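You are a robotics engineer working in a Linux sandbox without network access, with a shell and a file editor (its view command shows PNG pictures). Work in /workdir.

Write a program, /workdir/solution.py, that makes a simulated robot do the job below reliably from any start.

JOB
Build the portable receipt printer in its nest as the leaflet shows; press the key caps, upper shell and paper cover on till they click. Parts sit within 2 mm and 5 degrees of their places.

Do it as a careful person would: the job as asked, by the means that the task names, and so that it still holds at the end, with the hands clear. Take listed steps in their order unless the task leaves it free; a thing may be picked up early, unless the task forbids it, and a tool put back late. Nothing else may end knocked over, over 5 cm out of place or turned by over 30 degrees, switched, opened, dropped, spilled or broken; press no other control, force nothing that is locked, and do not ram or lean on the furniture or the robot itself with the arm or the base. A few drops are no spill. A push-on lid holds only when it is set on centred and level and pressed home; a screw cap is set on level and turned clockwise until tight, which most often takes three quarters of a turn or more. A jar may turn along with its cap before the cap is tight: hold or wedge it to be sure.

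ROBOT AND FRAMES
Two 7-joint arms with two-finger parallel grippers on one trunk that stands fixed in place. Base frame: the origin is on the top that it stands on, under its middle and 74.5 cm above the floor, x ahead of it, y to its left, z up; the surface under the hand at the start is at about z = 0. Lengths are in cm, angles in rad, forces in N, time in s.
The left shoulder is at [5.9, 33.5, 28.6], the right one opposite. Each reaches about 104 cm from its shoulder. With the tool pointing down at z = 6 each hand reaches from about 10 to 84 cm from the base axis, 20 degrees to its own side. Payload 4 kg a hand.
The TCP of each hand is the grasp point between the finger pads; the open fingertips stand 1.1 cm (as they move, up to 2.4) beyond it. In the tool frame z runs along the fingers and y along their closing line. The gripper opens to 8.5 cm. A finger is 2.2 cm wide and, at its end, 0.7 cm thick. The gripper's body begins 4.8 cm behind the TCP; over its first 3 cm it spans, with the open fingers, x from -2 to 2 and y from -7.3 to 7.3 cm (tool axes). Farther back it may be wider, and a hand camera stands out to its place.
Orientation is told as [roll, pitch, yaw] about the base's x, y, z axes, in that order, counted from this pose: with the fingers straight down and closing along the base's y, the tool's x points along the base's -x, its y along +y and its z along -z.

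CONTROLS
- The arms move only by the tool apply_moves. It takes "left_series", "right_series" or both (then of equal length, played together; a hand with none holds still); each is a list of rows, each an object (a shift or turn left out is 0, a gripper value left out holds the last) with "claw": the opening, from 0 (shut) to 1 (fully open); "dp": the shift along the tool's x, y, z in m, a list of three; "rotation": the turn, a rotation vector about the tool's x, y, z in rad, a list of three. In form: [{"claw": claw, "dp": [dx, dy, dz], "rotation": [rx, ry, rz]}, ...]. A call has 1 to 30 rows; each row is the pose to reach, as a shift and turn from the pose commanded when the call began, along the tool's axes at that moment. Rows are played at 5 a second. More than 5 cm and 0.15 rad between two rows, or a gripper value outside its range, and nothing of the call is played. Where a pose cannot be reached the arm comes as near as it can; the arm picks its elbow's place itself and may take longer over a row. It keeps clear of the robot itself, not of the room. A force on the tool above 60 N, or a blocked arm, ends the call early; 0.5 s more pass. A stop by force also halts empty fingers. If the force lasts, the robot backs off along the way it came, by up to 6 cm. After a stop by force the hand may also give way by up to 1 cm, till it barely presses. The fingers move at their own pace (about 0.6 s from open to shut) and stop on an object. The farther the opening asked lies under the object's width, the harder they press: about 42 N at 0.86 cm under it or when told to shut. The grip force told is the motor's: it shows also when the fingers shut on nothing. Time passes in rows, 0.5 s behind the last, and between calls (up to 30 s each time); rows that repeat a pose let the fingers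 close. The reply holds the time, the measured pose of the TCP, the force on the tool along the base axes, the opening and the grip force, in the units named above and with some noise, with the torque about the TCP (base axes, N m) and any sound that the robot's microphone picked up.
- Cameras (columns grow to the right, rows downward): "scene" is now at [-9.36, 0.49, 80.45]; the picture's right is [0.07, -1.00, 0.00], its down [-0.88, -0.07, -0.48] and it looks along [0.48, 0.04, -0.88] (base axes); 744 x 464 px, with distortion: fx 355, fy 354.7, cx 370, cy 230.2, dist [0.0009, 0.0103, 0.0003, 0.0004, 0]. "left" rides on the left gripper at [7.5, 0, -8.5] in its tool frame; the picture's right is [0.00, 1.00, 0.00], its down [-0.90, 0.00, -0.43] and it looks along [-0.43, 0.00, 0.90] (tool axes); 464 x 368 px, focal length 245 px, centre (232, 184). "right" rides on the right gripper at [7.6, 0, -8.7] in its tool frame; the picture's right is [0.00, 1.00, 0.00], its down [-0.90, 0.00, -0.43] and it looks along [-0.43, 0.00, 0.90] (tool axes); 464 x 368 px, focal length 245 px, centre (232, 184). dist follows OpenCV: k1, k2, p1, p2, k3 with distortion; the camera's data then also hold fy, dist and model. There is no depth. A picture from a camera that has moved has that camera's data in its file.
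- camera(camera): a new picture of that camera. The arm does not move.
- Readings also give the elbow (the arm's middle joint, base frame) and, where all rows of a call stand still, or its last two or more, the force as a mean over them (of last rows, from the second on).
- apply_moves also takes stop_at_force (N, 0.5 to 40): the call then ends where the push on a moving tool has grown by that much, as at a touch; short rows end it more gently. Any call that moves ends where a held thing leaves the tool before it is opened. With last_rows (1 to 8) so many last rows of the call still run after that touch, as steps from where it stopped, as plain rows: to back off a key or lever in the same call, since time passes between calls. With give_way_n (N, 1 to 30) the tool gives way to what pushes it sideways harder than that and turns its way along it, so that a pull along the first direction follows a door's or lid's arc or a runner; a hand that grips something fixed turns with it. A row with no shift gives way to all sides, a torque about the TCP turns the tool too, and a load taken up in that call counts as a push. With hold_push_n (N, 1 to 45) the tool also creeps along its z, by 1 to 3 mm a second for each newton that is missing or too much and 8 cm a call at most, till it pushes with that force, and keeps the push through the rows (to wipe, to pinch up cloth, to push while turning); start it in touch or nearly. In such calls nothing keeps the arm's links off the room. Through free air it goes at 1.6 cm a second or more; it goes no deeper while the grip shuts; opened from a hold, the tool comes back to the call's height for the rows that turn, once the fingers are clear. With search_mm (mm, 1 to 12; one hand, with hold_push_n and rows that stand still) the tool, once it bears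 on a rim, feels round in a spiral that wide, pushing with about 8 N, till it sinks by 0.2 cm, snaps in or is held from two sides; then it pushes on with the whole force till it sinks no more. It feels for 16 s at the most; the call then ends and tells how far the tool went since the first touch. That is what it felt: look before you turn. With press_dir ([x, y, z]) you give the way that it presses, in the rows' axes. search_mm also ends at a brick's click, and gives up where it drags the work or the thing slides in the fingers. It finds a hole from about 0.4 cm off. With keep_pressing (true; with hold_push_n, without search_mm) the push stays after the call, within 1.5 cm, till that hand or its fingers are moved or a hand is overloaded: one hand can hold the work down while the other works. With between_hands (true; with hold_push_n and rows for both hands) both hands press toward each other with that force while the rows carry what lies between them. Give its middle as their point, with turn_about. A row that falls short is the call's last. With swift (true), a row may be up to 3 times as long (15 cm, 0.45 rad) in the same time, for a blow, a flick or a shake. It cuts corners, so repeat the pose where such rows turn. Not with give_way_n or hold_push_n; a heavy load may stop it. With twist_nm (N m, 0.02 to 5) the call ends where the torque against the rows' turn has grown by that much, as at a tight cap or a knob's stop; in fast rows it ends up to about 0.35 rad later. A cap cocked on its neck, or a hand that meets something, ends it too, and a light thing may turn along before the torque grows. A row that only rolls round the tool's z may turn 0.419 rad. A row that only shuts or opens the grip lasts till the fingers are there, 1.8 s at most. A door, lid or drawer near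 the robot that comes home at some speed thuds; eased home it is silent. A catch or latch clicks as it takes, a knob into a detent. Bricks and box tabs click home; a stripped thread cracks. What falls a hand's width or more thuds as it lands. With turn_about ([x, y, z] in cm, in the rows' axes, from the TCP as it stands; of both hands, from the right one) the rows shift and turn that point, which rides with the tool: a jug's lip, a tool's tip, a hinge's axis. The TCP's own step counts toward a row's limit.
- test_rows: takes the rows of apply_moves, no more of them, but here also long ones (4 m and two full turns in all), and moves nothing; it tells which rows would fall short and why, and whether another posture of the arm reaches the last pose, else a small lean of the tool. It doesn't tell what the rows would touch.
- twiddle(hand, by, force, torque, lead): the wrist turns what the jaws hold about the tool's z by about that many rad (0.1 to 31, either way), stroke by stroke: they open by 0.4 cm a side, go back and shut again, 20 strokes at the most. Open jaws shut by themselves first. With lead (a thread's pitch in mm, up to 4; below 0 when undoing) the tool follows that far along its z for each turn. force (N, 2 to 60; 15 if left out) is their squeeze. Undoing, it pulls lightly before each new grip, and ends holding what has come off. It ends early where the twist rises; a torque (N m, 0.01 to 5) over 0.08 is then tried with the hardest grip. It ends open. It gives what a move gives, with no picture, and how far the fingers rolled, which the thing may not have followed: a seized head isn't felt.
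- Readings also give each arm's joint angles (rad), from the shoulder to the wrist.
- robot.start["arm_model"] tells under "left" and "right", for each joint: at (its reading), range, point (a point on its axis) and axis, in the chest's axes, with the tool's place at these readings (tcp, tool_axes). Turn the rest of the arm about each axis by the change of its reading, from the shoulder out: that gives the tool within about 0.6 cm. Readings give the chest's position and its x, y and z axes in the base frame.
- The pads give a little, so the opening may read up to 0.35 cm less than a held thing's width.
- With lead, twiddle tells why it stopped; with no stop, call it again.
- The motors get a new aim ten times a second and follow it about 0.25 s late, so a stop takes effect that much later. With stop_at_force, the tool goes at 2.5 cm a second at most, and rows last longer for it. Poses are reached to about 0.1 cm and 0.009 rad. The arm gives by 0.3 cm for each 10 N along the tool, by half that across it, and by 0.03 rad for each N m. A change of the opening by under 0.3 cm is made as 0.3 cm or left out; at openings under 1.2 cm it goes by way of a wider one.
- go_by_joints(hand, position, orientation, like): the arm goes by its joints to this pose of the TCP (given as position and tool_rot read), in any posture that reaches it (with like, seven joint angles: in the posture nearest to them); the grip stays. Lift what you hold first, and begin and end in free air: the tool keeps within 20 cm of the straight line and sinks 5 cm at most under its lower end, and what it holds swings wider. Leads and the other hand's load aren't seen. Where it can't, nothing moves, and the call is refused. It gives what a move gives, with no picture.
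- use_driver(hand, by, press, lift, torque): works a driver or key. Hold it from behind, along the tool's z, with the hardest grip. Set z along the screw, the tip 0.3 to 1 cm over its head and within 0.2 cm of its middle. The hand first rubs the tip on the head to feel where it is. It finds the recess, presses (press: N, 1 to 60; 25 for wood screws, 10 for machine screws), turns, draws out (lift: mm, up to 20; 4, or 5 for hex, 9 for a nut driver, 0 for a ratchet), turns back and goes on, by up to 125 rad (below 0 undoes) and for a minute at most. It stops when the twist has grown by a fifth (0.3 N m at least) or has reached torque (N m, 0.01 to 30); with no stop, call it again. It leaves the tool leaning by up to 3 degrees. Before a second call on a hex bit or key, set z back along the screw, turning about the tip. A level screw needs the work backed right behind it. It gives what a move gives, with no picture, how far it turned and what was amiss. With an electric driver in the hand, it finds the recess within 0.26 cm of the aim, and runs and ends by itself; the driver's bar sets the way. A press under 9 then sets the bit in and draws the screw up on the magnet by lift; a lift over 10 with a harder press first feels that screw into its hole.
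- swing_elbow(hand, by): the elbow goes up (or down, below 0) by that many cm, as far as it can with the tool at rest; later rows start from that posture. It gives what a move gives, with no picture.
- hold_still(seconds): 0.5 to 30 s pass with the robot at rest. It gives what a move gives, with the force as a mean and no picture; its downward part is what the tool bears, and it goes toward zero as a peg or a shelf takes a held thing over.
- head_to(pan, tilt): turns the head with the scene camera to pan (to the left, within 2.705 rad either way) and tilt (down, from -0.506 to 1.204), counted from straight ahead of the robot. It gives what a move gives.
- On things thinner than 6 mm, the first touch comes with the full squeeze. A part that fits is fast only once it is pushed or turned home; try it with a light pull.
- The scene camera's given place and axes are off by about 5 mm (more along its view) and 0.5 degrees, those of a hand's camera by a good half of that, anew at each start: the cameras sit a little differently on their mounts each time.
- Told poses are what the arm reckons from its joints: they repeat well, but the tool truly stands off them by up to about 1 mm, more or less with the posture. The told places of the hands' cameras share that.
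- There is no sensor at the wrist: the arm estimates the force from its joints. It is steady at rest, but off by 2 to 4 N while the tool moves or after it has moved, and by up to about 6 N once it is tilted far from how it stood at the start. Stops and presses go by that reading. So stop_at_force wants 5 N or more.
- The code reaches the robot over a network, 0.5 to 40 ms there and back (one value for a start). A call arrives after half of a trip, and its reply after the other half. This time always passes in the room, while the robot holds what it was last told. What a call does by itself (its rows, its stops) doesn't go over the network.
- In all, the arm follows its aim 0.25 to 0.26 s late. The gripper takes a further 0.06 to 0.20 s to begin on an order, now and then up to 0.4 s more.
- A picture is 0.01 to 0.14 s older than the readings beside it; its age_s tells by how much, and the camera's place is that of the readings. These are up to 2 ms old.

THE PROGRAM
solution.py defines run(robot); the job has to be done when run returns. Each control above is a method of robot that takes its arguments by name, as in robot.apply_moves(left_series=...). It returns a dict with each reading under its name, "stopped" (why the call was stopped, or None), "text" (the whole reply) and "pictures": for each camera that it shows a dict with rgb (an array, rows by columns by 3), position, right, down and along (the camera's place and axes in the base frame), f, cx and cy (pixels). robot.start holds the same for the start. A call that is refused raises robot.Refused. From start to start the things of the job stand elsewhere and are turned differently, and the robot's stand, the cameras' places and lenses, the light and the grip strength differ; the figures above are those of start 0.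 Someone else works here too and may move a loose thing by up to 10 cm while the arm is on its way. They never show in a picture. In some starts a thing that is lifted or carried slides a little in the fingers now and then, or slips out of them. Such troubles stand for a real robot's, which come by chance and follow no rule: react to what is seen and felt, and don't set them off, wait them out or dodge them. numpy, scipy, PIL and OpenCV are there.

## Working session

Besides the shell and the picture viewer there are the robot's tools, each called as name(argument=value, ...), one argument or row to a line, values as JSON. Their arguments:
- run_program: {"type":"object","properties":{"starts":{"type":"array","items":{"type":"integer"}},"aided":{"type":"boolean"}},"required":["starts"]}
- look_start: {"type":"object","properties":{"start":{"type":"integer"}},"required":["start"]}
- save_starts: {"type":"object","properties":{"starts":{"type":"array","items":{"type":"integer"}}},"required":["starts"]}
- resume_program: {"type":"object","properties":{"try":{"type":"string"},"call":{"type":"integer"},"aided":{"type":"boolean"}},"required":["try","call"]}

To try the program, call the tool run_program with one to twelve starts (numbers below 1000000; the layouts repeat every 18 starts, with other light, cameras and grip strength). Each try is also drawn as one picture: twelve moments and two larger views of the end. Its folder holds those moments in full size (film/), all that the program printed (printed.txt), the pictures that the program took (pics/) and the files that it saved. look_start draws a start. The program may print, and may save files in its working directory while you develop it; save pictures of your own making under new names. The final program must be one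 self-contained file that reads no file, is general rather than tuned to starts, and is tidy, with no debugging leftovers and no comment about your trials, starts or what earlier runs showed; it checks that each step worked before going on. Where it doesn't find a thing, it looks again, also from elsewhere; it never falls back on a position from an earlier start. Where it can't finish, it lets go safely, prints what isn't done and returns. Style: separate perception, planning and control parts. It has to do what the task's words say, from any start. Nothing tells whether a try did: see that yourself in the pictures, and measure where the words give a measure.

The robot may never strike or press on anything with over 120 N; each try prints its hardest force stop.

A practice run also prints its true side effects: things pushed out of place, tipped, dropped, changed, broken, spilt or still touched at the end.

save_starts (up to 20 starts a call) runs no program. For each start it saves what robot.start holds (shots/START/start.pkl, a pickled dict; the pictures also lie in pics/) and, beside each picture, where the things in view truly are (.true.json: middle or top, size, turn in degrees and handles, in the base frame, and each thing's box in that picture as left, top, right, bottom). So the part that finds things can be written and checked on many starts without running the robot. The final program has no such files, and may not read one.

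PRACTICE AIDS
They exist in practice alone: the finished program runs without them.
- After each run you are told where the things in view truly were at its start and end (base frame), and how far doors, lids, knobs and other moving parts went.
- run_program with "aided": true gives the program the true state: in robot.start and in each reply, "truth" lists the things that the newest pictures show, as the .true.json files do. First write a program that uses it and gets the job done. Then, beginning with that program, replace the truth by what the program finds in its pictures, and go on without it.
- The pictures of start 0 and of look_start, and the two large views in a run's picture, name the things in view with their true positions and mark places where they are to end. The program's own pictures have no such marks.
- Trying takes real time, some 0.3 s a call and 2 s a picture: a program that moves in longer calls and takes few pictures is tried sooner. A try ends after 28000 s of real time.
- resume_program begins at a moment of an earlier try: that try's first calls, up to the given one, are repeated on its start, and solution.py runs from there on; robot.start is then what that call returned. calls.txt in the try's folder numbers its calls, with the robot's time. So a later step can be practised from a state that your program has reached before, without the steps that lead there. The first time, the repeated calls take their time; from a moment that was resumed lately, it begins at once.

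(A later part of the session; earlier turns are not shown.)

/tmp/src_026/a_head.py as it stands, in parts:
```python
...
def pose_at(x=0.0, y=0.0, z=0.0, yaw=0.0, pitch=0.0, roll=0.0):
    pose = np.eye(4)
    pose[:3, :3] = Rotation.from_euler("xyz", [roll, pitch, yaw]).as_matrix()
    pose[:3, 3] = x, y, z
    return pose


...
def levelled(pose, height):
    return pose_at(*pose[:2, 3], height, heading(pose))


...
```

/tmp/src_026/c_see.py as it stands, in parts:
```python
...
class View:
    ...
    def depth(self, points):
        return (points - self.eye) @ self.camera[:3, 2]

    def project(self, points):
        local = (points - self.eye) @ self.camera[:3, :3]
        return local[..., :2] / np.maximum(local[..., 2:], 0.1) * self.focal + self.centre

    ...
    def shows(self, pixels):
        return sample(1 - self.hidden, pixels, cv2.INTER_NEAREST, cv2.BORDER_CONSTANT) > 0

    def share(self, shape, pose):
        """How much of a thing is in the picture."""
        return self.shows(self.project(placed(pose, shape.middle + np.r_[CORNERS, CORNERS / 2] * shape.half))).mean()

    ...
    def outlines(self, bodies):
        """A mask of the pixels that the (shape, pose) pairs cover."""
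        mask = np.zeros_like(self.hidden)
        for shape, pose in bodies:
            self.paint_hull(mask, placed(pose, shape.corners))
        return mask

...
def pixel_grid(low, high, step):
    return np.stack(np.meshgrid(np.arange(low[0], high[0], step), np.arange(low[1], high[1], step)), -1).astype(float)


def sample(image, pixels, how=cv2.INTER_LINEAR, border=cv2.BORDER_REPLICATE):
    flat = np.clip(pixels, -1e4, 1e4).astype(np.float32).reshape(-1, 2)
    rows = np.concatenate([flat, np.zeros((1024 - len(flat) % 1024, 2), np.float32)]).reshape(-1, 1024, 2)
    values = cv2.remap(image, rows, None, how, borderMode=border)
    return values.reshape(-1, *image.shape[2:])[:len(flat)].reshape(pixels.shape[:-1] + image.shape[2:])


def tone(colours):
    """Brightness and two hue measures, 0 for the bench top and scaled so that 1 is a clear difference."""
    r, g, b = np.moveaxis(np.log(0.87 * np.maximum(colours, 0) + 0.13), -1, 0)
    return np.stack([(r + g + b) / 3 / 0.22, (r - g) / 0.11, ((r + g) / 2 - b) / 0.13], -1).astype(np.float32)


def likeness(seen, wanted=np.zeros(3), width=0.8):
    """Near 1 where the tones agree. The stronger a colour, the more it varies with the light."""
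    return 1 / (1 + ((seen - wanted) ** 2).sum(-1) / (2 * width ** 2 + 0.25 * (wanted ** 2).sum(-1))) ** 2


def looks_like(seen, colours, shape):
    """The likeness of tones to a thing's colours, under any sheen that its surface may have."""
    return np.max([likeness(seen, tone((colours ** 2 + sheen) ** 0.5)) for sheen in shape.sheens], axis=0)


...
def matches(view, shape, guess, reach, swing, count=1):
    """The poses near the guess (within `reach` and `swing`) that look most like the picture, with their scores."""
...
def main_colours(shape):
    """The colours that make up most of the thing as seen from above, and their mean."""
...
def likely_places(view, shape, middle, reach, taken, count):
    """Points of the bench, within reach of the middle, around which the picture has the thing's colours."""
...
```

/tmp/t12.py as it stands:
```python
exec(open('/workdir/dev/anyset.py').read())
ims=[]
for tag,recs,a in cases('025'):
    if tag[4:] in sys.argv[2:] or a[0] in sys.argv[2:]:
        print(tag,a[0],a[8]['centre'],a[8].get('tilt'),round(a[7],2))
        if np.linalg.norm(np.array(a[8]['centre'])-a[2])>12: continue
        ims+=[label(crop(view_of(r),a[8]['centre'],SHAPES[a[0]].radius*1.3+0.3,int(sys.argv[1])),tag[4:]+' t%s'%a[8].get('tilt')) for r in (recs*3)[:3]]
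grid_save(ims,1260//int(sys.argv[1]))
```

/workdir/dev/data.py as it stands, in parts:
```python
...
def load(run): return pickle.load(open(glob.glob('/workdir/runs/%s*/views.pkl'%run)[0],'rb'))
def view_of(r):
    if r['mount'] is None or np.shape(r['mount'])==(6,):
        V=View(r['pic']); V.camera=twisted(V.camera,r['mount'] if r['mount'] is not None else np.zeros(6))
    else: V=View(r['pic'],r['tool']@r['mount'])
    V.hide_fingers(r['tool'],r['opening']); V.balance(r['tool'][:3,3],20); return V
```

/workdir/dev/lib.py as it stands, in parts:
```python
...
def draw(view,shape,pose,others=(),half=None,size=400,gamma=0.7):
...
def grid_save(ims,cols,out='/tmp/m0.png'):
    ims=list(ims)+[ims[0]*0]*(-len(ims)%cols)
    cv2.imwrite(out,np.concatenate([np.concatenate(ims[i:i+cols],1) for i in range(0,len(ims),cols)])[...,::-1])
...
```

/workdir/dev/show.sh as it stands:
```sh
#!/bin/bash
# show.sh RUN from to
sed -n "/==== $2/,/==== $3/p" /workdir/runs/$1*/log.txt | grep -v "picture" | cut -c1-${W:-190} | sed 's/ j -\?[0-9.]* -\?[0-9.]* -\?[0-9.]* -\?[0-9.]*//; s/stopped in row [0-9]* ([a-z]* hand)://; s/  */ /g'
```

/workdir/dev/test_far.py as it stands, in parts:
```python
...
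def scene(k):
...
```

```bash
cd /workdir; W=150 dev/show.sh 026_start9 "roll" "cover" | sed -n '/INJECT/,$p' | sed -n '16,70p'
```

```text
next_part roll
approach roll 
 [650] 1307.9 l n29 [36.82, 10.98, 13.18] yaw -0.01 F [-0.3, -0.6, -1.1] o 8.47 
 fit nest q0.67 n192 [ 0.02 -0.06 0.04] [0. 0. 0.1] | guess 
 fit upper shell q0.67 n122 [-0. 0.01 0.01] [-0. 0. -0.] vs truth [ 0.02 -0.04 -0. ] -0.2 | guess [ 0.01 -0.05 -0.01] -0.1
 [653] 1310.9 l n5 [49.97, 10.84, 8.96] yaw 0.02 F [-1.9, -0.6, -0.6] o 8.47 
 best roll q0.63 n8 [49.78 10.8 0. ] vs truth [-0.02 0. 0. ] -0.9
 best roll q0.65 n8 [49.78 10.81 0.01] vs truth [-0.02 0.01 0.01] 0.1
 fit roll q0.67 n8 [0.04 0.2 0.01] [-0. -0. -0.1] vs truth [-0.02 0.01 0.01] 0.1 | guess [ 0.17 -0.02 0. ] 0.2
find roll
view_of [49.97 10.78 0. ]
 [656] 1317.3 l n21 [50.01, 10.78, 15.01] yaw 2.62 F [-1.3, -0.1, -0.8] o 8.47 
 best roll q0.59 n11 [53.45 3.84 0. ] vs truth [ 3.65 -6.96 0. ] -0.1
 best roll q0.72 n25 [49.87 10.77 0.01] vs truth [ 0.07 -0.03 0.01] -1.0
 [659] 1325.0 l n21 [49.8, 10.79, 8.99] yaw 0.00 F [-0.4, 0.5, -0.8] o 8.47 
 best roll q0.64 n8 [49.73 10.78 0. ] vs truth [-0.07 -0.02 0. ] -1.2
 best roll q0.64 n8 [49.74 10.78 0.01] vs truth [-0.06 -0.02 0.01] -1.1
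 fit roll q0.67 n8 [0.01 0.12 0. ] [-0. -0. -0.1] vs truth [-0.06 -0.02 0.01] -1.1 | guess [ 0.07 -0.03 0.01] -1.0
find roll
view_of [49.87 10.77 0.01]
 [662] 1331.3 l n21 [49.85, 10.75, 15.01] yaw 2.62 F [-0.7, -0.6, -0.2] o 8.47 
 best roll q0.58 n11 [53.42 3.82 0. ] vs truth [ 3.62 -6.98 0. ] -0.3
 best roll q0.68 n26 [49.82 10.76 0.01] vs truth [ 0.02 -0.04 0.01] -0.2
 [665] 1338.7 l n21 [49.81, 10.71, 9.01] yaw 0.01 F [-0.2, 1.0, -0.2] o 8.47 
 best roll q0.61 n8 [49.8 10.8 0. ] vs truth [-0. -0. 0.] 2.0
 best roll q0.63 n8 [49.8 10.78 0.02] vs truth [ 0. -0.02 0.02] -0.0
 fit roll q0.67 n8 [0.03 0.02 0.01] [0. 0. 0.2] vs truth [ 0. -0.02 0.02] -0.0 | guess [ 0.02 -0.04 0.01] -0.2
find roll
view_of [49.82 10.76 0.01]
 [668] 1345.2 l n21 [49.82, 10.72, 15.03] yaw 2.62 F [-0.3, 0.2, -1.0] o 8.47 
 best roll q0.59 n11 [53.44 3.83 0. ] vs truth [ 3.64 -6.97 0. ] -0.2
 best roll q0.69 n26 [49.85 10.77 0.02] vs truth [ 0.05 -0.03 0.02] -0.4
 [671] 1352.6 l n21 [49.82, 10.75, 8.93] yaw 0.01 F [-0.5, 0.8, 0.0] o 8.47 
 best roll q0.63 n8 [49.75 10.78 0.01] vs truth [-0.05 -0.02 0.01] -0.4
 best roll q0.62 n8 [49.76 10.79 0.02] vs truth [-0.04 -0.01 0.02] 0.1
 fit roll q0.67 n8 [0.02 0.08 0.01] [0. 0. 0.5] vs truth [-0.04 -0.01 0.02] 0.1 | guess [ 0.05 -0.03 0.02] -0.4
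find roll
view_of [49.85 10.77 0.02]
 [674] 1358.8 l n21 [49.89, 10.79, 14.98] yaw 2.62 F [-1.5, 0.8, -0.8] o 8.47 
 best roll q0.59 n11 [53.45 3.81 0. ] vs truth [ 3.65 -6.99 0. ] -0.2
 best roll q0.66 n25 [49.87 10.74 0.02] vs truth [ 0.07 -0.06 0.02] -0.5
 [677] 1364.8 l n21 [49.82, 10.76, 9.0] yaw 0.00 F [0.3, 0.4, -0.1] o 8.47 
 best roll q0.62 n8 [49.83 10.77 0.01] vs truth [ 0.03 -0.03 0.01] -1.2
 best roll q0.62 n8 [49.83 10.78 0.03] vs truth [ 0.03 -0.02 0.03] -0.5
 fit roll q0.67 n8 [0.04 0.04 0.01] [-0. -0. -0.] vs truth [ 0.03 -0.02 0.03] -0.5 | guess [ 0.07 -0.06 0.02] -0.5
find roll
view_of [49.87 10.74 0.02]
 [680] 1371.2 l n21 [49.86, 10.75, 15.03] yaw 2.62 F [-0.7, 0.5, -1.2] o 8.47 
 best roll q0.59 n11 [53.44 3.83 0. ] vs truth [ 3.64 -6.97 0. ] -0.1
 best roll q0.68 n26 [49.85 10.77 0.03] vs truth [ 0.05 -0.03 0.03] -0.2
 [683] 1378.5 l n21 [49.93, 10.75, 8.96] yaw 0.01 F [-1.2, -0.6, 0.5] o 8.47 
 best roll q0.65 n8 [49.8 10.8 0. ] vs truth [-0. 0. 0.] 2.3
 best roll q0.65 n8 [49.82 10.78 0.04] vs truth [ 0.02 -0.02 0.04] -0.1
 fit roll q0.67 n8 [0.01 0.03 0.01] [ 0. -0. 0.1] vs truth [ 0.02 -0.02 0.04] -0.1 | guess [ 0.05 -0.03 0.03] -0.2
find roll
```

```bash
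cd /workdir; head -20 runs/026_start4/log.txt | cut -c1-120; grep -n "find jack" -A30 runs/026_start4/log.txt | head -50 | cut -c1-150; grep "best jack" runs/026_start4/log.txt | awk '{print $3,$4,$0}' | grep "vs truth \[ *-\?0\.[0-9]* *-\?0\." | cut -c1-120 | head -30
```

```text
overview 41s
      nest [31.86  1.38]  1
      leaflet [53.37  3.29] vs truth [-2.75 -0.14  0.06] 1.8 1
      yellow bin [66.29 53.35]  1
      black bin [ 66.18 -49.42] vs truth [ 0.38 -0.42 -0.04] -0.4 1
      upper shell [ 37.89 -11.8 ] vs truth [-0.01  0.3   0.01] -0.5 1
      lower shell [26.55 20.69] vs truth [ 0.14  0.59 -0.24] 0.4 1
      board [41.05 13.22] vs truth [0.15 0.52 0.03] -0.2 1
      battery [36.7  40.83] vs truth [ 0.5   0.93 -0.06] 0.8 1
      roll [ 13.6  -21.71] vs truth [-0.2   0.29 -0.  ] 1.7 1
      printer module [43.41 25.13] vs truth [ 0.39  0.61 -0.04] 0.7 1
      cradle [ 31.61 -25.76] vs truth [-0.19  0.24 -0.05] -7.5 1
      cover [ 46.9  -34.59] vs truth [-0.3   0.21 -0.02] 2.0 1
      red cap [ 22.44 -24.83] vs truth [-0.16  0.27 -0.01] 0.0 1
      green cap [18.7  -4.34] vs truth [ 0.    0.36 -0.01] 0.0 1
      display [44.49 -2.64] vs truth [0.09 0.26 0.02] -3.7 2
      jack MISSING  2
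  [1] 31.4 l swing_elbow  [43.0, 16.3, 29.55] yaw 0.00 F [1.1, 1.7, -2.5] o 8.53 j 0.2 0.3 -0.3 2.6  left hand out of re
  [2] 34.7 r swing_elbow  [46.95, -27.35, 30.0] yaw 0.00 F [1.1, 0.3, 1.2] o 8.53 j 0.1 0.3 -0.1 3.0  right hand out of 
calibrate left
101:find jack
102-view_of [8.68 2.95 0.  ]
103-park right 
104-  [48] 108.3 r n4  [44.17, -44.81, 24.08] yaw 1.32 F [0.0, -0.1, 1.4] o 8.53 j 0.5 0.4 1.1 -1.1  
105-  [50] 110.8 l n9  [8.66, 3.01, 14.93] yaw -2.62 F [2.2, 1.5, -2.6] o 8.53 j 2.0 0.3 0.6 -1.7  
106-  [51] picture left #12
107-      best jack q0.29 n17 [ 0.59 -8.65  0.  ] vs truth [-14.71 -40.25  -0.02] 132.2
108-      fit green cap q0.80 n21 [0.12 0.04 0.  ] [ 0.  0. -0.] vs truth [ 0.05 -0.04 -0.01] 0.0 | guess [-0.07 -0.08 -0.01] 0.0
109-view_of [ 1.74 29.68  0.  ]
110-withdraw [31.8  1.1 -0. ]
111-park left 
112-  [53] 118.4 l n13  [46.03, 33.05, 23.86] yaw -1.13 F [2.2, 0.6, 0.5] o 8.53 j 0.8 0.4 1.1 -1.5  
113-look_round 
114-  [54] head_to {'pan': 0.022926098226664297, 'tilt': 1.15}
115-  [55] picture scene #13
116-overview 10s
117-      jack MISSING  4
118-view_of [8.44 2.99 0.  ]
119-  [57] 132.9 l n13  [8.5, 3.02, 14.97] yaw -2.62 F [2.4, 2.9, -1.3] o 8.53 j 2.0 0.2 0.7 -1.7  
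120-  [58] picture left #13
121-      best jack q0.30 n16 [-1.22  3.9   0.  ] vs truth [-16.52 -27.7   -0.02] -110.9
122-      fit green cap q0.84 n21 [0.14 0.07 0.  ] [ 0. -0. -0.] vs truth [ 0.07 -0.01 -0.01] 0.0 | guess [-0.07 -0.08 -0.01] 0.0
123-view_of [5.09 3.21 0.  ]
124-  [60] 144.6 l n21  [5.15, 3.18, 14.95] yaw 1.05 F [3.3, 2.5, -1.7] o 8.53 j 1.6 0.2 0.0 0.5  
125-  [61] picture left #14
126-      best jack q0.30 n18 [10.58 -1.61 -0.  ] vs truth [ -4.72 -33.21  -0.03] 56.8
127-      fit green cap q0.84 n21 [0.03 0.03 0.  ] [ 0. -0. -0.] vs truth [-0.05 -0.05 -0.01] 0.0 | guess [-0.07 -0.08 -0.01] 0.0
128-view_of [ 1.68 29.99  0.  ]
129-view_of [65.15 27.35  0.  ]
130-  [63] 156.0 l n16  [56.49, 32.39, 14.96] yaw 2.61 F [0.8, 0.5, -0.9] o 8.53 j 0.4 0.7 0.6 0.9  
131-  [64] picture left #15
--
497:find jack
498-withdraw [31.81  1.1  -0.  ]
499-park right 
500-  [299] 719.5 r n10  [46.03, -33.08, 23.93] yaw 2.24 F [1.1, 1.9, 0.7] o 8.53 j 0.6 0.4 0.8 -0.6  
501-look_round 
502-  [300] head_to {'pan': 0.022917296174271386, 'tilt': 1.15}
503-  [301] picture scene #68
504-overview 3s
505-      jack MISSING  1
506-view_of [8.46 2.99 0.  ]
507-  [303] 727.1 r n14  [8.54, 3.12, 15.04] yaw -2.62 F [3.1, 1.3, 0.5] o 8.53 j 1.7 0.3 0.2 -0.8  
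508-  [304] picture right #68
509-      best jack q0.32 n18 [-0.45  3.56 -0.  ] vs truth [-15.75 -28.04  -0.03] -134.7
510-      fit green cap q0.80 n21 [0.11 0.08 0.  ] [-0. -0.  0.] vs truth [ 0.04 -0.   -0.01] 0.0 | guess [-0.07 -0.08 -0.01] 0.0
511-view_of [31.81  1.1  -0.  ]
512-  [306] 730.3 r n7  [31.91, 1.04, 14.92] yaw 3.14 F [0.0, 1.2, 1.2] o 8.53 j 1.2 0.5 0.4 -0.7  
513-  [307] picture right #69
514-      best jack q0.37 n14 [39.53  9.87  0.  ] vs truth [ 24.23 -21.73  -0.02] -13.9
q0.50 n11       best jack q0.50 n11 [15.24 31.68  0.  ] vs truth [-0.06  0.08 -0.02] -1.1
q0.48 n11       best jack q0.48 n11 [15.22 31.67  0.  ] vs truth [-0.08  0.07 -0.02] -0.6
q0.69 n12       best jack q0.69 n12 [15.23 31.59 -0.  ] vs truth [-0.07 -0.01 -0.03] 0.4
q0.34 n17       best jack q0.34 n17 [15.68 32.1   0.  ] vs truth [ 0.38  0.5  -0.02] 175.1
q0.81 n17       best jack q0.81 n17 [15.25 31.61 -0.  ] vs truth [-0.05  0.01 -0.03] -0.4
q0.68 n15       best jack q0.68 n15 [28.89 16.12 -0.  ] vs truth [-0.01  0.02 -0.03] 0.4
q0.68 n15       best jack q0.68 n15 [28.89 16.12 -0.  ] vs truth [-0.01  0.02 -0.03] 0.4
```

```bash
cd /workdir; sed -n 336,368p src/c_see.py; sed -n '/^def sightings/,$p' src/c_see.py; python3 - <<'E'
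exec(open('/workdir/dev/data.py').read())
V=load('026_start4'); out=[]
for v in V:
    W=view_of(v); p=W.project(np.array([[15.3,31.6,0.5]]))[0]
    if W.shows(p[None])[0] and W.depth(np.array([15.3,31.6,0.5]))<40 and v['call']<500: out.append((v['call'],p.round(),round(float(W.depth(np.array([15.3,31.6,0.5]))))))
print(out)
E
```

```text
def likely_places(view, shape, middle, reach, taken, count):
    """Points of the bench, within reach of the middle, around which the picture has the thing's colours."""
    scale, span = max(0.22, shape.radius / 10), reach + 2 * shape.radius
    flat = pixel_grid(middle - span, middle + span, scale)
    points = np.dstack([flat, np.full(flat.shape[:2], shape.rests[0] + shape.middle[2])])
    pixels = view.project(points)
    seen = sample(tone(view.balanced), pixels)
    alike = np.max([looks_like(seen, colour, shape) for colour in main_colours(shape)], axis=0)
    gain = (np.maximum(alike - likeness(seen), 0) * view.shows(pixels) * (1 - 0.7 * sample(taken, pixels))).astype(np.float32)
    blur = 0.42 * shape.radius / scale
    blobs = cv2.GaussianBlur(gain, (0, 0), blur) - cv2.GaussianBlur(gain, (0, 0), 2.2 * blur)
    # A blob curves both ways; the ridge that a long edge makes does not.
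    uu, vv, uv = (cv2.Sobel(blobs, -1, *orders, ksize=5) for orders in ((2, 0), (0, 2), (1, 1)))
    blobs *= np.clip(6 * (uu * vv - uv ** 2) / ((uu + vv) ** 2 + 1e-9), 0, 1) * (np.linalg.norm(flat - middle[:2], axis=-1) < reach)
    peaks = (blobs == cv2.dilate(blobs, np.ones((9, 9), np.uint8))) & (blobs > 0.015)
    return points[peaks][np.argsort(-blobs[peaks])][:count]


def search(view, shape, middle, reach, others=(), count=3):
    """Looks for a thing within reach of a point; gives (score, pose) pairs, the best first."""
    taken, finds = view.outlines(others), []
    for point in likely_places(view, shape, middle, reach, taken, count):
        doubt = 0.5 * sample(taken, view.project(point[None]))[0]
        found = matches(view, shape, shape.lying(*point[:2], 0), 0.3 * shape.radius + 0.6, PI, 3 if shape.fold == 1 else 2)
        finds += [(score * (1 - doubt), pose) for score, pose in found]
        if shape.radius > 3 and max(finds, key=first)[0] > 0.45:
            break
    return sorted(finds, key=first, reverse=True)


# ---- fine fit: move the model till its edges lie on those in the picture

class Edges:
def sightings(view, name, things):
    """The places where the head camera's picture may show a thing, the likeliest first, as (score, pose) pairs."""
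    shape = SHAPES[name]
    others = [(SHAPES[n], pose) for n, pose in things.items() if n not in (name, "board rest")]
    if name == "nest":
        rough = search(view, shape, np.zeros(3), 80, others, 4)
    elif name == "leaflet":
        return [(1.0, leaflet_pose(view, things["nest"]))]
    else:
        rough = search(view, shape, things["nest"][:3, 3], 70 if name in TALL else 52, others, 3 if shape.radius > 3 else 8)
    finds = []
    for score, pose in rough:
        if score > 0.12 and all(np.linalg.norm(pose[:3, 3] - other[:3, 3]) > shape.radius for _, other in finds):
            finds.append((score, pose))
    if finds and shape.radius > 5:
        pose = fit(view, shape, finds[0][1], others, 2 * ON_BENCH).pose
        finds[0] = finds[0][0], facing([view], pose) if name == "nest" else pose
    return finds
[(27, array([198., 266.]), 31), (70, array([280., 305.]), 34), (84, array([ 81., 163.]), 25), (124, array([454.,  80.]), 21), (177, array([228.,  11.]), 19), (194, array([ 19., 292.]), 26), (257, array([ 18., 203.]), 27), (293, array([ 17., 293.]), 26), (313, array([ 80., 166.]), 25), (354, array([455.,  76.]), 21), (362, array([417., 214.]), 27), (407, array([161., 262.]), 30), (413, array([230.,   9.]), 19), (434, array([386.,  47.]), 20), (477, array([455.,  79.]), 21)]
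```

View /workdir/runs/026_start4/pics/000_scene.png

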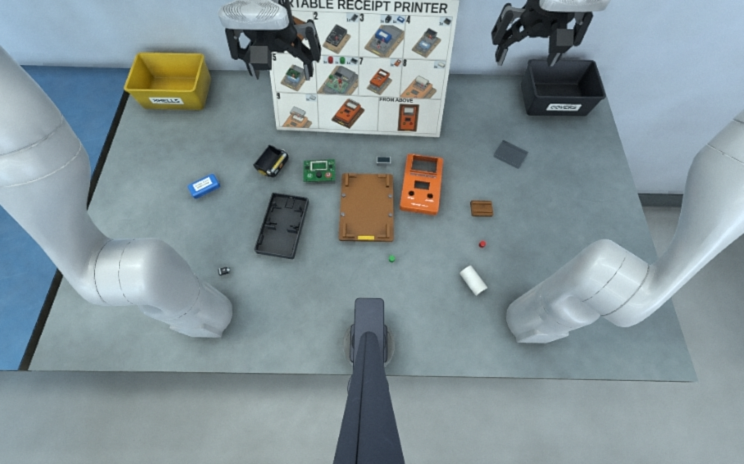

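```bash
cd /workdir; ls -t dev; ls shots | tr '\n' ' '; head -30 dev/test_over*.py 2>/dev/null
```

```text
t8.py
cfg.py
p_drop.py
tail.py
test_any.py
anyset.py
slips.py
lib.py
p_cmp.py
test_plan.py
p_probe.py
stats_spot.py
bal.py
sum.sh
p_track.py
show.sh
track.py
rep.py
picfile.py
test_far.sh
test_far.py
flat.py
data.py
why.py
test_near.py
bundle.py
cmp.py
truthviews.py
test_near.sh
bundle.pkl
crops.py
zoom.py
pics.py
mk.sh
names.py
tomo.py
cal17.pkl
ba.py
rect.py
sheet.py
mot0.py
kin0.py
base.py
0 1 10 11 12 13 14 15 16 17 2 3 36 37 38 39 4 40 41 42 43 44 45 46 47 48 49 5 50 51 52 53 59 6 61 7 8 9 
```

```bash
cd /workdir; cat dev/test_far.py dev/test_far.sh; cat dev/lib.py
```

```text
exec(open('/workdir/dev/lib.py').read())
def scene(k):
    s=pickle.load(open('shots/%d/start.pkl'%k,'rb')); T=json.load(open('shots/%d/pics/000_scene.true.json'%k)); T=T['things'] if isinstance(T,dict) else T
    th={NAMES[t['name']]:true_pose(t) for t in T}
    V=View(s['pictures']['scene'])
    for side in SIDES:
        limb=Limb(s,side); r,p,y=s[side+'_tool_rot']; tool=pose_at(*s[side+'_position'],y,p,r)@FINGERS_DOWN
        V.hide_spheres(np.concatenate([limb.spheres(tool,hand_spheres(8.5),np.array(s[side+'_elbow'])),limb.column]))
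    V.hide_spheres(TRUNK[:-3]); V.balance(np.array([25.,0,0]),45)
    return V,th
if __name__=='__main__' and len(sys.argv)>1:
  out=[]
  for k in map(int,sys.argv[1:]):
    V,th=scene(k); things={}; t0=time.time()
    for n in SEARCH_ORDER:
        f=sightings(V,n,things); sh=SHAPES[n]
        if f and (n in STEPS+('nest','leaflet') or f[0][0]>0.25):
            things[n]=f[0][1]
            if n in TALL: V.hidden|=V.outlines([(sh,things[n])])
        out.append((k,n,th.get(n),f))
    print(k,'%.0fs'%(time.time()-t0),end='; ',flush=True)
  pickle.dump(out,open('/tmp/far%d.pkl'%(int(sys.argv[1])%2),'wb'))
cd /workdir; export OMP_NUM_THREADS=1 OPENBLAS_NUM_THREADS=1
python3 dev/test_far.py ${A:-0 2 4 6 8 10 12 14 16 36 38 40 42 44 46 48 50 52 61} & python3 dev/test_far.py ${B:-1 3 5 7 9 11 13 15 17 37 39 41 43 45 47 49 51 53 59}; wait; echo
python3 - <<'F'
exec(open('/workdir/dev/lib.py').read())
o=pickle.load(open('/tmp/far0.pkl','rb'))+pickle.load(open('/tmp/far1.pkl','rb'))
for n in SEARCH_ORDER:
    sh=SHAPES[n]; good=[]; bad=[]; second=[]; A=[]; D=[]
    for k,m,t,f in o:
        if m!=n: continue
        if t is None:
            if n=='nest': good.append(f[0][0]); second+=[x[0] for x in f[1:2]]; D.append(0); A.append(0)
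            elif f and f[0][0]>0.2 and 'bin' not in n: bad.append('%d:absent(%.2f)'%(k,f[0][0]))
            continue
        d=[np.linalg.norm((placed(p,sh.middle)-placed(t,sh.middle))[:2]) for _,p in f]; hit=[j for j,x in enumerate(d) if x<2.5]
        if hit and hit[0]==0:
            good.append(f[0][0]); second+=[x[0] for x in f[1:2]]; D.append(d[0]); a=abs(np.degrees(wrapped((heading(f[0][1])-heading(t))*sh.fold)/max(1,sh.fold))); A.append(a)
        else: bad.append('%d:%s(%s)'%(k,hit[0] if hit else '-',' '.join('%.2f'%x[0] for x in f[:1+(hit[0] if hit else 0)])))
    print('%-14s ok %d sc %.2f/%.2f 2nd max %.2f d %.1f/%.1f ang>15: %d'%(n,len(good),min(good),np.median(good),max(second,default=0),np.median(D),max(D),sum(a>15 for a in A)),*bad)
print([(k,np.round(f[0][1][:2,3],1).tolist(),round(np.degrees(heading(f[0][1])))) for k,m,t,f in sorted(o,key=first) if m=='nest' and k<18])
F
import pickle,json,glob,time,sys
for _f in sorted(glob.glob('/workdir/src/[a-f]_*.py')): exec(compile(open(_f).read(),_f,'exec'))
np.set_printoptions(precision=3,suppress=True,linewidth=150)
NAMES={'grey lower shell':'lower shell','blue battery pack':'battery','charging jack':'jack','yellow-labelled printer module':'printer module','green control board':'board','display module':'display','white paper roll':'roll','green key cap':'green cap','red key cap':'red cap','orange upper shell':'upper shell','smoked paper cover':'cover','leaflet':'leaflet','roll cradle':'cradle','black parts bin':'black bin','yellow parts bin':'yellow bin','board rest':'board rest','nest':'nest'}
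def true_pose(t):
    n=NAMES[t['name']]; c=t['centre']; y=np.radians(t['yaw']); sh=SHAPES[n]
    if n=='leaflet': return pose_at(c[0],c[1],0,y)@pose_at(0,-9.5,0,roll=sh.lean)
    return sh.lying(c[0],c[1],y,(1.4 if c[2]>1.5 else 0) if n=='board' else max(0,round(c[2]-1.5,1)) if n=='roll' else 0)
def tool_pose(p,R):
    T=np.eye(4); T[:3,:3]=R; T[:3,3]=p; return T
def draw(view,shape,pose,others=(),half=None,size=400,gamma=0.7):
    c=placed(pose,shape.middle); u,w=view.project(c); half=half or np.linalg.norm(shape.half)*1.25; k=size/(2*half*view.focal[0]/view.depth(c))
    M=np.array([[k,0,size/2-k*u],[0,k,size/2-k*w]])
    im=(255*(view.rgb.clip(0,255)/255.)**gamma).astype(np.uint8); im[...,2]=np.where(view.hidden>0,np.minimum(255,im[...,2].astype(int)+50),im[...,2])
    im=cv2.warpAffine(im,M,(size,size),flags=cv2.INTER_CUBIC)
    e=Edges([view],[(shape,pose)],others,2)
    if e.count:
        o,f=e.peaks()
        for p,oo,ff in zip(view.project(e.points)@M[:,:2].T+M[:,2],o,f):
            cv2.circle(im,tuple(np.round(p*8).astype(int).tolist()),10,(0,255,0) if ff and abs(oo)<0.8 else (255,0,255),-1,cv2.LINE_AA,3)
    return im
def grid_save(ims,cols,out='/tmp/m0.png'):
    ims=list(ims)+[ims[0]*0]*(-len(ims)%cols)
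    cv2.imwrite(out,np.concatenate([np.concatenate(ims[i:i+cols],1) for i in range(0,len(ims),cols)])[...,::-1])
def label(im,t): cv2.putText(im,t,(3,14),0,0.45,(255,255,0),1); return im
```

```bash
cd /workdir; cat > /tmp/a.py <<'E'
import sys; sys.argv=sys.argv[:1]
exec(open('/workdir/dev/test_far.py').read())
V,th=scene(4); sh=SHAPES['jack']; p=th['jack']
print(V.share(sh,p), matches(V,sh,p,1.0,PI,3)[0][0])
things={n:q for n,q in th.items() if n!='jack'}; things['nest']=pose_at(31.8,1.1,0,-PI/2)
others=[(SHAPES[n],q) for n,q in things.items()]
print(likely_places(V,sh,things['nest'][:3,3],52,V.outlines(others),20).round(1)[:,:2].tolist())
grid_save([draw(V,sh,p,half=8)],1)
E
python3 /tmp/a.py; for r in 023_start184 024_start184 025_start4 026_start4; do grep -m1 "^      jack" runs/$r/log.txt; done; grep -m1 "^      jack" runs/026*/log.txt | cut -c1-100
```

```text
1.0 0.328959163680289
[[8.9, 3.0], [-2.3, -4.7], [38.1, 8.8], [21.9, 4.8], [38.4, -6.0], [5.1, 3.5], [2.7, -39.2], [-2.3, 4.8], [15.9, 32.5], [1.8, -28.9], [1.4, 29.9], [3.4, 4.8], [10.9, -30.0], [51.3, -11.3], [8.4, -27.8], [14.8, 31.4], [58.2, -41.0], [8.2, 28.1], [73.6, -22.3], [-6.7, 5.0]]
      jack [15.81 32.27] vs truth [ 0.51  0.67 -0.03] -3.0 3
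      jack MISSING  2
      jack MISSING  2
runs/026_start0/log.txt:      jack [13.23  2.05] vs truth [-0.87  0.85 -0.03] -4.0 4
runs/026_start10/log.txt:      jack [32.94 18.01] vs truth [ 0.44 -0.29 -0.03] 5.5 4
runs/026_start11/log.txt:      jack [46.81  4.77] vs truth [-0.39 -0.93 -0.03] 10.2 4
runs/026_start12/log.txt:      jack MISSING  2
runs/026_start13/log.txt:      jack MISSING  4
runs/026_start2/log.txt:      jack [15.26 12.77] vs truth [-0.24  0.37 -0.03] -5.7 4
runs/026_start3/log.txt:      jack [20.68 34.7 ] vs truth [-0.92  0.3  -0.03] 3.3 4
runs/026_start4/log.txt:      jack MISSING  2
runs/026_start59/log.txt:      jack MISSING  3
runs/026_start6/log.txt:      jack [15.77 27.99] vs truth [ 0.27  0.09 -0.03] 97.0 4
runs/026_start9/log.txt:      jack MISSING  4grep: runs/023_start184/log.txt: No such file or directory
```

View /tmp/m0.png

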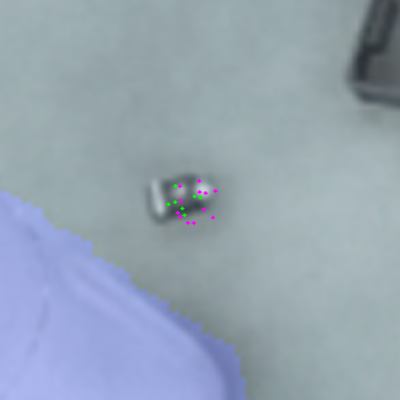

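```bash
cd /workdir; sed -n 325,335p src/c_see.py; grep -n "SEARCH_ORDER =" -A2 src/*.py; time bash dev/test_far.sh 2>&1 | tail -18 | cut -c1-260
```

```text
def main_colours(shape):
    """The colours that make up most of the thing as seen from above, and their mean."""
    targets = pixel_grid(-shape.half, shape.half, shape.radius / 15).reshape(-1, 2)
    colours, distance = render([(shape, shape.lying(0, 0, 0))], np.array([0, 0, 100.0]), np.c_[targets / 100, -np.ones(len(targets))])
    colours = colours[np.isfinite(distance)]
    kinds, counts = np.unique(colours.round(1), axis=0, return_counts=True)
    return [colours.mean(0), *kinds[counts > 0.15 * len(colours)]]


src/c_see.py:570:SEARCH_ORDER = ("nest", "leaflet", "yellow bin", "black bin", "upper shell", "lower shell", "board", "battery", "roll",
src/c_see.py-571-                "printer module", "cradle", "cover", "red cap", "green cap", "display", "jack")
src/c_see.py-572-
0 22s; 1 28s; 2 22s; 3 25s; 5 22s; 4 34s; 7 27s; 6 25s; 8 28s; 9 32s; 10 27s; 11 30s; 12 24s; 13 22s; 14 19s; 15 21s; 16 21s; 17 18s; 37 24s; 36 29s; 38 19s; 39 24s; 40 17s; 41 23s; 43 19s; 42 30s; 44 23s; 45 31s; 47 25s; 46 32s; 48 18s; 49 28s; 50 30s; 51 24s
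nest           ok 38 sc 0.46/0.57 2nd max 0.00 d 0.0/0.0 ang>15: 0
leaflet        ok 35 sc 1.00/1.00 2nd max 0.00 d 1.0/2.3 ang>15: 0 5:absent(1.00) 41:absent(1.00) 59:absent(1.00)
yellow bin     ok 12 sc 0.37/0.43 2nd max 0.15 d 1.1/1.6 ang>15: 0 9:-() 45:-() 47:-(0.12)
black bin      ok 11 sc 0.16/0.47 2nd max 0.00 d 1.2/2.3 ang>15: 1 0:-(0.45)
upper shell    ok 38 sc 0.46/0.54 2nd max 0.00 d 0.8/1.5 ang>15: 0
lower shell    ok 38 sc 0.39/0.48 2nd max 0.14 d 0.8/1.3 ang>15: 0
board          ok 38 sc 0.27/0.33 2nd max 0.00 d 0.9/1.4 ang>15: 0
battery        ok 37 sc 0.47/0.65 2nd max 0.00 d 0.7/1.7 ang>15: 0 9:-()
roll           ok 38 sc 0.21/0.53 2nd max 0.19 d 0.8/1.5 ang>15: 0
printer module ok 38 sc 0.28/0.33 2nd max 0.26 d 0.9/1.6 ang>15: 0
cradle         ok 32 sc 0.42/0.55 2nd max 0.00 d 0.9/1.4 ang>15: 0 61:absent(0.69) 7:absent(0.64) 43:absent(0.73)
cover          ok 35 sc 0.42/0.60 2nd max 0.20 d 0.8/1.5 ang>15: 0 5:-(0.13) 41:-(0.31) 59:-(0.25)
red cap        ok 38 sc 0.38/0.56 2nd max 0.14 d 0.8/1.5 ang>15: 0
green cap      ok 38 sc 0.43/0.58 2nd max 0.17 d 0.8/1.5 ang>15: 0
display        ok 36 sc 0.21/0.37 2nd max 0.28 d 0.8/1.7 ang>15: 0 8:-(0.18) 44:1(0.17 0.16)
jack           ok 24 sc 0.23/0.29 2nd max 0.24 d 0.9/1.5 ang>15: 8 2:-(0.18) 4:-(0.15) 12:-(0.20) 14:-(0.18) 40:-(0.20) 48:-(0.21) 5:-(0.17) 9:-(0.19) 13:-(0.24) 17:-(0.17) 43:-(0.18) 47:-(0.25) 49:-(0.23) 59:-(0.25)
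[(0, [30.9, 2.0], -90), (1, [31.5, 12.0], -90), (2, [31.5, 1.5], -90), (3, [26.3, -3.7], -89), (4, [31.9, 1.4], -90), (5, [13.5, 23.7], 90), (6, [32.5, 1.2], -90), (7, [23.1, 6.8], -135), (8, [20.7, 1.1], -90), (9, [31.0, 10.2], -90), (10, [32.1, 0.9], -91), (
real	7m58.332s
user	15m21.195s
sys	0m2.977s
```

```bash
cd /workdir; cat > /tmp/a.py <<'E'
import sys; sys.argv=sys.argv[:1]
exec(open('/workdir/dev/test_far.py').read())
o=pickle.load(open('/tmp/far0.pkl','rb'))+pickle.load(open('/tmp/far1.pkl','rb'))
def lp(view, shape, middle, reach, taken, count, mode, tk):
    scale, span = max(0.22, shape.radius / 10), reach + 2 * shape.radius
    flat = pixel_grid(middle - span, middle + span, scale)
    points = np.dstack([flat, np.full(flat.shape[:2], shape.rests[0] + shape.middle[2])])
    pixels = view.project(points)
    seen = sample(tone(view.balanced), pixels)
    cols=main_colours(shape)
    if mode==1: cols=cols+list(np.unique(shape.colours,axis=0))
    alike = np.max([looks_like(seen, colour, shape) for colour in cols], axis=0)
    g=np.maximum(alike - likeness(seen), 0)
    if mode==2: g=1-likeness(seen)
    if mode==3: g=np.maximum(g,0.5*(1-likeness(seen)))
    gain = (g * view.shows(pixels) * (1 - tk * sample(taken, pixels))).astype(np.float32)
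    blur = 0.42 * shape.radius / scale
    blobs = cv2.GaussianBlur(gain, (0, 0), blur) - cv2.GaussianBlur(gain, (0, 0), 2.2 * blur)
    if mode==4:
        wide=(np.where(view.shows(pixels),1-likeness(seen),1)).astype(np.float32); g2=wide*view.shows(pixels)*(1 - tk * sample(taken, pixels)).astype(np.float32)
        blobs=cv2.GaussianBlur(np.maximum(gain,0.5*g2), (0, 0), blur) - cv2.GaussianBlur(wide, (0, 0), 2.2 * blur)*0.7
    uu, vv, uv = (cv2.Sobel(blobs, -1, *orders, ksize=5) for orders in ((2, 0), (0, 2), (1, 1)))
    blobs *= np.clip(6 * (uu * vv - uv ** 2) / ((uu + vv) ** 2 + 1e-9), 0, 1) * (np.linalg.norm(flat - middle[:2], axis=-1) < reach)
    peaks = (blobs == cv2.dilate(blobs, np.ones((9, 9), np.uint8))) & (blobs > 0.015)
    return points[peaks][np.argsort(-blobs[peaks])][:count]
R={}
for k in sorted({x[0] for x in o}):
    V,th=scene(k); found={n:f[0][1] for kk,n,t,f in o if kk==k and f and (f[0][0]>0.2)}
    for n in TALL:
        if n in found: V.hidden|=V.outlines([(SHAPES[n],found[n])])
    V.hidden|=V.outlines([(BACKGROUND, levelled(found["leaflet"], 0))])
    for name in ('jack','display'):
        others=[(SHAPES[n],p) for n,p in found.items() if SEARCH_ORDER.index(n)<SEARCH_ORDER.index(name)]
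        for mode in range(5):
            P=lp(V,SHAPES[name],found['nest'][:3,3],52,V.outlines(others),30,mode,0.7)
            d=np.linalg.norm(P[:,:2]-th[name][:2,3],axis=1)<2.0
            R.setdefault((name,mode),[]).append(int(d.argmax()) if d.any() else 99)
for k,v in R.items(): print(k,v)
E
python3 /tmp/a.py
```

```text
('jack', 0) [0, 0, 7, 1, 22, 9, 2, 0, 5, 24, 0, 0, 99, 99, 12, 2, 0, 99, 4, 2, 5, 3, 8, 4, 0, 13, 6, 1, 0, 9, 99, 12, 1, 0, 7, 3, 8, 3]
('jack', 1) [0, 0, 0, 0, 9, 9, 0, 1, 2, 3, 0, 0, 28, 99, 11, 0, 0, 16, 0, 1, 0, 0, 1, 2, 0, 14, 4, 0, 0, 6, 99, 1, 0, 0, 2, 0, 12, 3]
('jack', 2) [0, 0, 0, 0, 1, 7, 0, 0, 0, 2, 0, 0, 6, 9, 0, 0, 0, 4, 0, 0, 0, 0, 0, 3, 0, 2, 0, 0, 0, 0, 6, 1, 0, 0, 0, 0, 5, 0]
('jack', 3) [0, 0, 5, 1, 20, 8, 2, 0, 1, 18, 1, 0, 99, 99, 5, 1, 0, 99, 3, 1, 4, 3, 8, 3, 0, 11, 5, 1, 0, 5, 99, 12, 1, 0, 7, 2, 6, 2]
('jack', 4) [0, 0, 0, 0, 0, 1, 0, 0, 0, 2, 0, 0, 24, 99, 0, 0, 0, 14, 0, 1, 0, 0, 6, 0, 0, 3, 0, 0, 0, 0, 13, 0, 0, 0, 2, 0, 29, 2]
('display', 0) [0, 0, 5, 0, 0, 0, 4, 2, 3, 0, 0, 0, 0, 0, 0, 0, 0, 0, 0, 1, 0, 0, 0, 1, 0, 3, 8, 0, 0, 1, 0, 4, 0, 0, 0, 0, 0, 0]
('display', 1) [0, 0, 4, 0, 0, 0, 2, 1, 3, 0, 0, 0, 0, 0, 0, 0, 0, 0, 0, 0, 0, 0, 0, 0, 0, 2, 6, 0, 0, 0, 0, 2, 0, 0, 0, 0, 0, 0]
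('display', 2) [0, 0, 1, 0, 1, 3, 1, 1, 6, 5, 0, 1, 0, 3, 4, 4, 0, 0, 0, 16, 0, 1, 1, 2, 1, 3, 9, 2, 0, 19, 0, 9, 2, 7, 2, 1, 0, 0]
('display', 3) [0, 0, 5, 0, 0, 0, 2, 1, 2, 0, 0, 0, 0, 0, 0, 0, 0, 0, 0, 1, 0, 0, 0, 1, 2, 3, 9, 0, 0, 1, 0, 3, 0, 0, 0, 0, 0, 0]
('display', 4) [0, 0, 8, 0, 0, 0, 2, 9, 1, 0, 0, 0, 0, 0, 0, 0, 0, 0, 0, 0, 0, 0, 0, 99, 1, 19, 2, 0, 0, 0, 0, 0, 0, 0, 1, 0, 0, 18]
```

```bash
cd /workdir; W=130 dev/show.sh 026_start9 "jack" "battery" | grep "^take\|ANY\|FORCE" | head -30; W=130 dev/show.sh 026_start3 "red cap" "green cap" | grep "^take\|ANY\|FORCE" | head -20; python3 /tmp/t12.py 2>&1 | tail -2; sed -n '/^def right_way_up/,/^def calibrate/p' src/c_see.py
```

```text
take jack right cost 3.7 grip [-0.45 0. 0.55 1.57 1.3 ] open 3.1 tilt 0.00 final True
 ANY jack q0.67 n38 tilt 178 z 1.10 26s vs truth [-0.04 -0.02 -0.07] 0.4 tilt 180
take jack right cost 18.2 grip [0. 0. 0. 0. 2.22] open 4.0 tilt 0.00 final False
 ANY jack q0.59 n38 tilt 176 z 1.20 18s vs truth [0.08 0.03 0.03] -1.2 tilt 180
take jack right cost 15.6 grip [0. 0. 0. 0. 2.22] open 4.0 tilt 0.80 final False
 ANY jack q0.70 n51 tilt 94 z 0.70 23s vs truth [ 0.07 0.01 -0.05] 0.3 tilt 90
take jack right cost 11.0 grip [0. 0. 0. 0. 2.22] open 4.0 tilt 0.00 final False
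 ANY jack q0.73 n50 tilt 91 z 0.68 9s vs truth [ 0.04 -0.05 -0.02] 0.7 tilt 90
take jack right cost 10.6 grip [0. 0. 0. 0. 2.22] open 4.0 tilt 0.00 final False
 ANY jack q0.72 n53 tilt 90 z 0.66 9s vs truth [-0.02 -0.03 -0.04] -0.3 tilt 90
take jack right cost 10.6 grip [0. 0. 0. 0. 2.22] open 4.0 tilt 0.00 final False
 ANY jack q0.71 n51 tilt 91 z 0.64 22s vs truth [-0.05 -0.03 -0.07] 1.4 tilt 90
take jack right cost 10.6 grip [0. 0. 0. 0. 2.22] open 4.0 tilt 0.00 final False
 ANY jack q0.74 n49 tilt 3 z -0.01 12s vs truth [ 0.03 0.03 -0.04] 0.8
take jack right cost 3.0 grip [-0.45 0. 0.55 1.57 1.3 ] open 3.1 tilt 0.00 final True
take red cap right cost 8.0 grip [0. 0.6 0.3 0. 1.3] open 3.1 tilt 0.00 final False
take red cap right cost 1.7 grip [0. 0. 0.45 0. 1.3 ] open 3.1 tilt 0.00 final True
 ANY red cap q0.79 n56 tilt 91 z 0.57 4s vs truth [ 0.03 -0. -0.15] 0.0 tilt 90
take red cap right cost 8.3 grip [0. 0. 0. 0. 1.28] open 3.1 tilt 0.70 final False
 ANY red cap q0.82 n55 tilt 179 z 1.26 4s vs truth [0. 0.03 0.07] 0.0 tilt 180
take red cap right cost 14.4 grip [0. 0. 0. 0. 1.28] open 3.1 tilt 0.70 final False
 ANY red cap q0.81 n61 tilt 88 z 0.64 6s vs truth [ 0. -0.01 -0.04] 0.0 tilt 90
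take red cap right cost 6.7 grip [0. 0. 0. 0. 1.28] open 3.1 tilt 0.80 final False
 ANY red cap q0.74 n64 tilt 89 z 0.64 1s vs truth [ 0.01 -0.09 -0.05] 0.0 tilt 90
take red cap right cost 8.2 grip [0. 0. 0. 0. 1.28] open 3.1 tilt 0.70 final False
 ANY red cap q0.82 n55 tilt 1 z 0.07 2s vs truth [-0. 0.05 0.06] 0.0
take red cap right cost 1.5 grip [0. 0. 0.45 0. 1.3 ] open 3.1 tilt 0.00 final True
                            ~~~~~~~~^^^
IndexError: list index out of range
def right_way_up(views, shape, pose):
    """The pose, turned over if the pictures show the thing's dark mark on its other face."""
    mark, middle, half = shape.centres[-1], shape.middle, shape.halves[-1]
    ways = np.array([(1, 0, 0), (-1, 0, 0), (0, 1, 0), (0, -1, 0)])

    def shade(pose):
        """The mark's brightness as a share of its rim's; between that of a dark and a plain face where it is hidden."""
        outward = unit(pose[:3, :3] @ (mark - middle))
        values = [sample(view.rgb, view.project(placed(pose, mark + np.array([0.1 * ways, (shape.half + half) / 2 * ways]))))
                  .mean(-1).min(1) for view in views if outward @ unit(view.eye - pose[:3, 3]) > 0.2]
        return min((inside / rim for inside, rim in values), default=0.8)

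    return min(pose, pose @ pose_at(z=shape.top, roll=PI), key=shade)


def any_pose(views, shape, point, reach, top, others):
    """Fits a thing near a point that may lie on any side, aslant, and on other things that are up to `top` high."""
    compares = [Likeness(view, shape, pose_at(*point[:2], top / 2)) for view in views]
    step, dice = max(0.25, shape.radius / 9), np.random.default_rng(0)

    def edge_scores(pose, shifts, slack):
        return np.mean([c.edge_scores(pose, shifts, c.view.slopes(int(slack / c.pixel + 0.5))) for c in compares], axis=0)

    def colour_scores(pose, shifts=np.zeros((1, 3))):
        return np.mean([c.colour_scores(pose, shifts) for c in compares], axis=0)

    def best_shift(pose, reach):
        """The pose at the best place within reach and at any height, with its score."""
        pose, offsets = raised(pose, -shape.bottom(pose)), np.arange(-reach, reach + step, step)
        shifts = np.array(list(product(offsets, offsets, np.arange(-step, top + step, 1.5 * step))))
        scores = edge_scores(pose, shifts, 0.7 * step)
        best = np.argsort(-scores)[:40]
        scores = scores[best] * np.sqrt(0.1 + colour_scores(pose, shifts[best]))
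        return scores.max(), shifted(pose, shifts[best[scores.argmax()]])

    def moved(pose, twist):
        frame = pose_at(*placed(pose, shape.middle))
        return twisted(frame, twist) @ inverse(frame) @ pose

    def refined(pose):
        """The fit that a rough pose leads to, with its score."""
        for scale in (1.0, 0.5, 0.25):
            twists = dice.normal(size=(1500, 6)) * scale * np.array([*[step] * 3, *[0.05 + 0.4 / shape.radius] * 2, 0.12])
            pose = moved(pose, twists[np.argsort(-edge_scores(pose, twists, 0.5 * scale * step))[:15]].mean(0))
        pose, quality, count = fit(views[0], shape, pose, others, ASKEW, pose @ pose_at(*shape.middle), more_views=views[1:])
        quality *= min(1.0, 0.6 + 2 * colour_scores(pose)[0]) * (count + 4) / (count + 12) * (0.9 if pose[2, 2] < -0.5 else 1.0)
        return quality * edge_scores(pose, np.zeros((1, 3)), 0.04)[0], Fit(pose, quality, count)

    def best_of(finds, count):
        return [find for _, find in sorted(finds, key=first, reverse=True)[:count]]

    level = [best_shift(pose_at(*point[:2], 0, yaw) @ shifted(lie, -placed(lie, shape.middle)), reach)
             for lie, yaw in product(shape.lies, np.arange(0, 2 * PI, PI / 12))
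             if is_toppled(lie) or yaw < (2 * PI / shape.fold if shape.fold else 0.1)]
    fits = [refined(pose) for pose in best_of(level, 7)]
    if best_of(fits, 1)[0].quality < 0.72:
        slants = [slant * np.array([0, 0, 0, np.cos(way), np.sin(way), 0])
                  for slant, count in ((0.3, 6), (0.6, 12), (0.9, 12)) for way in np.arange(count) * 2 * PI / count]
        aslant = [best_shift(moved(pose, slant), 3 * step) for pose, slant in product(best_of(level, 5), slants)]
        fits += [refined(pose) for pose in best_of(aslant, 8)]
    found = best_of(fits, 1)[0]
    return found._replace(pose=right_way_up(views, shape, found.pose)) if shape.marked else found


def calibrate(views, shape, guess, swing, others):
```

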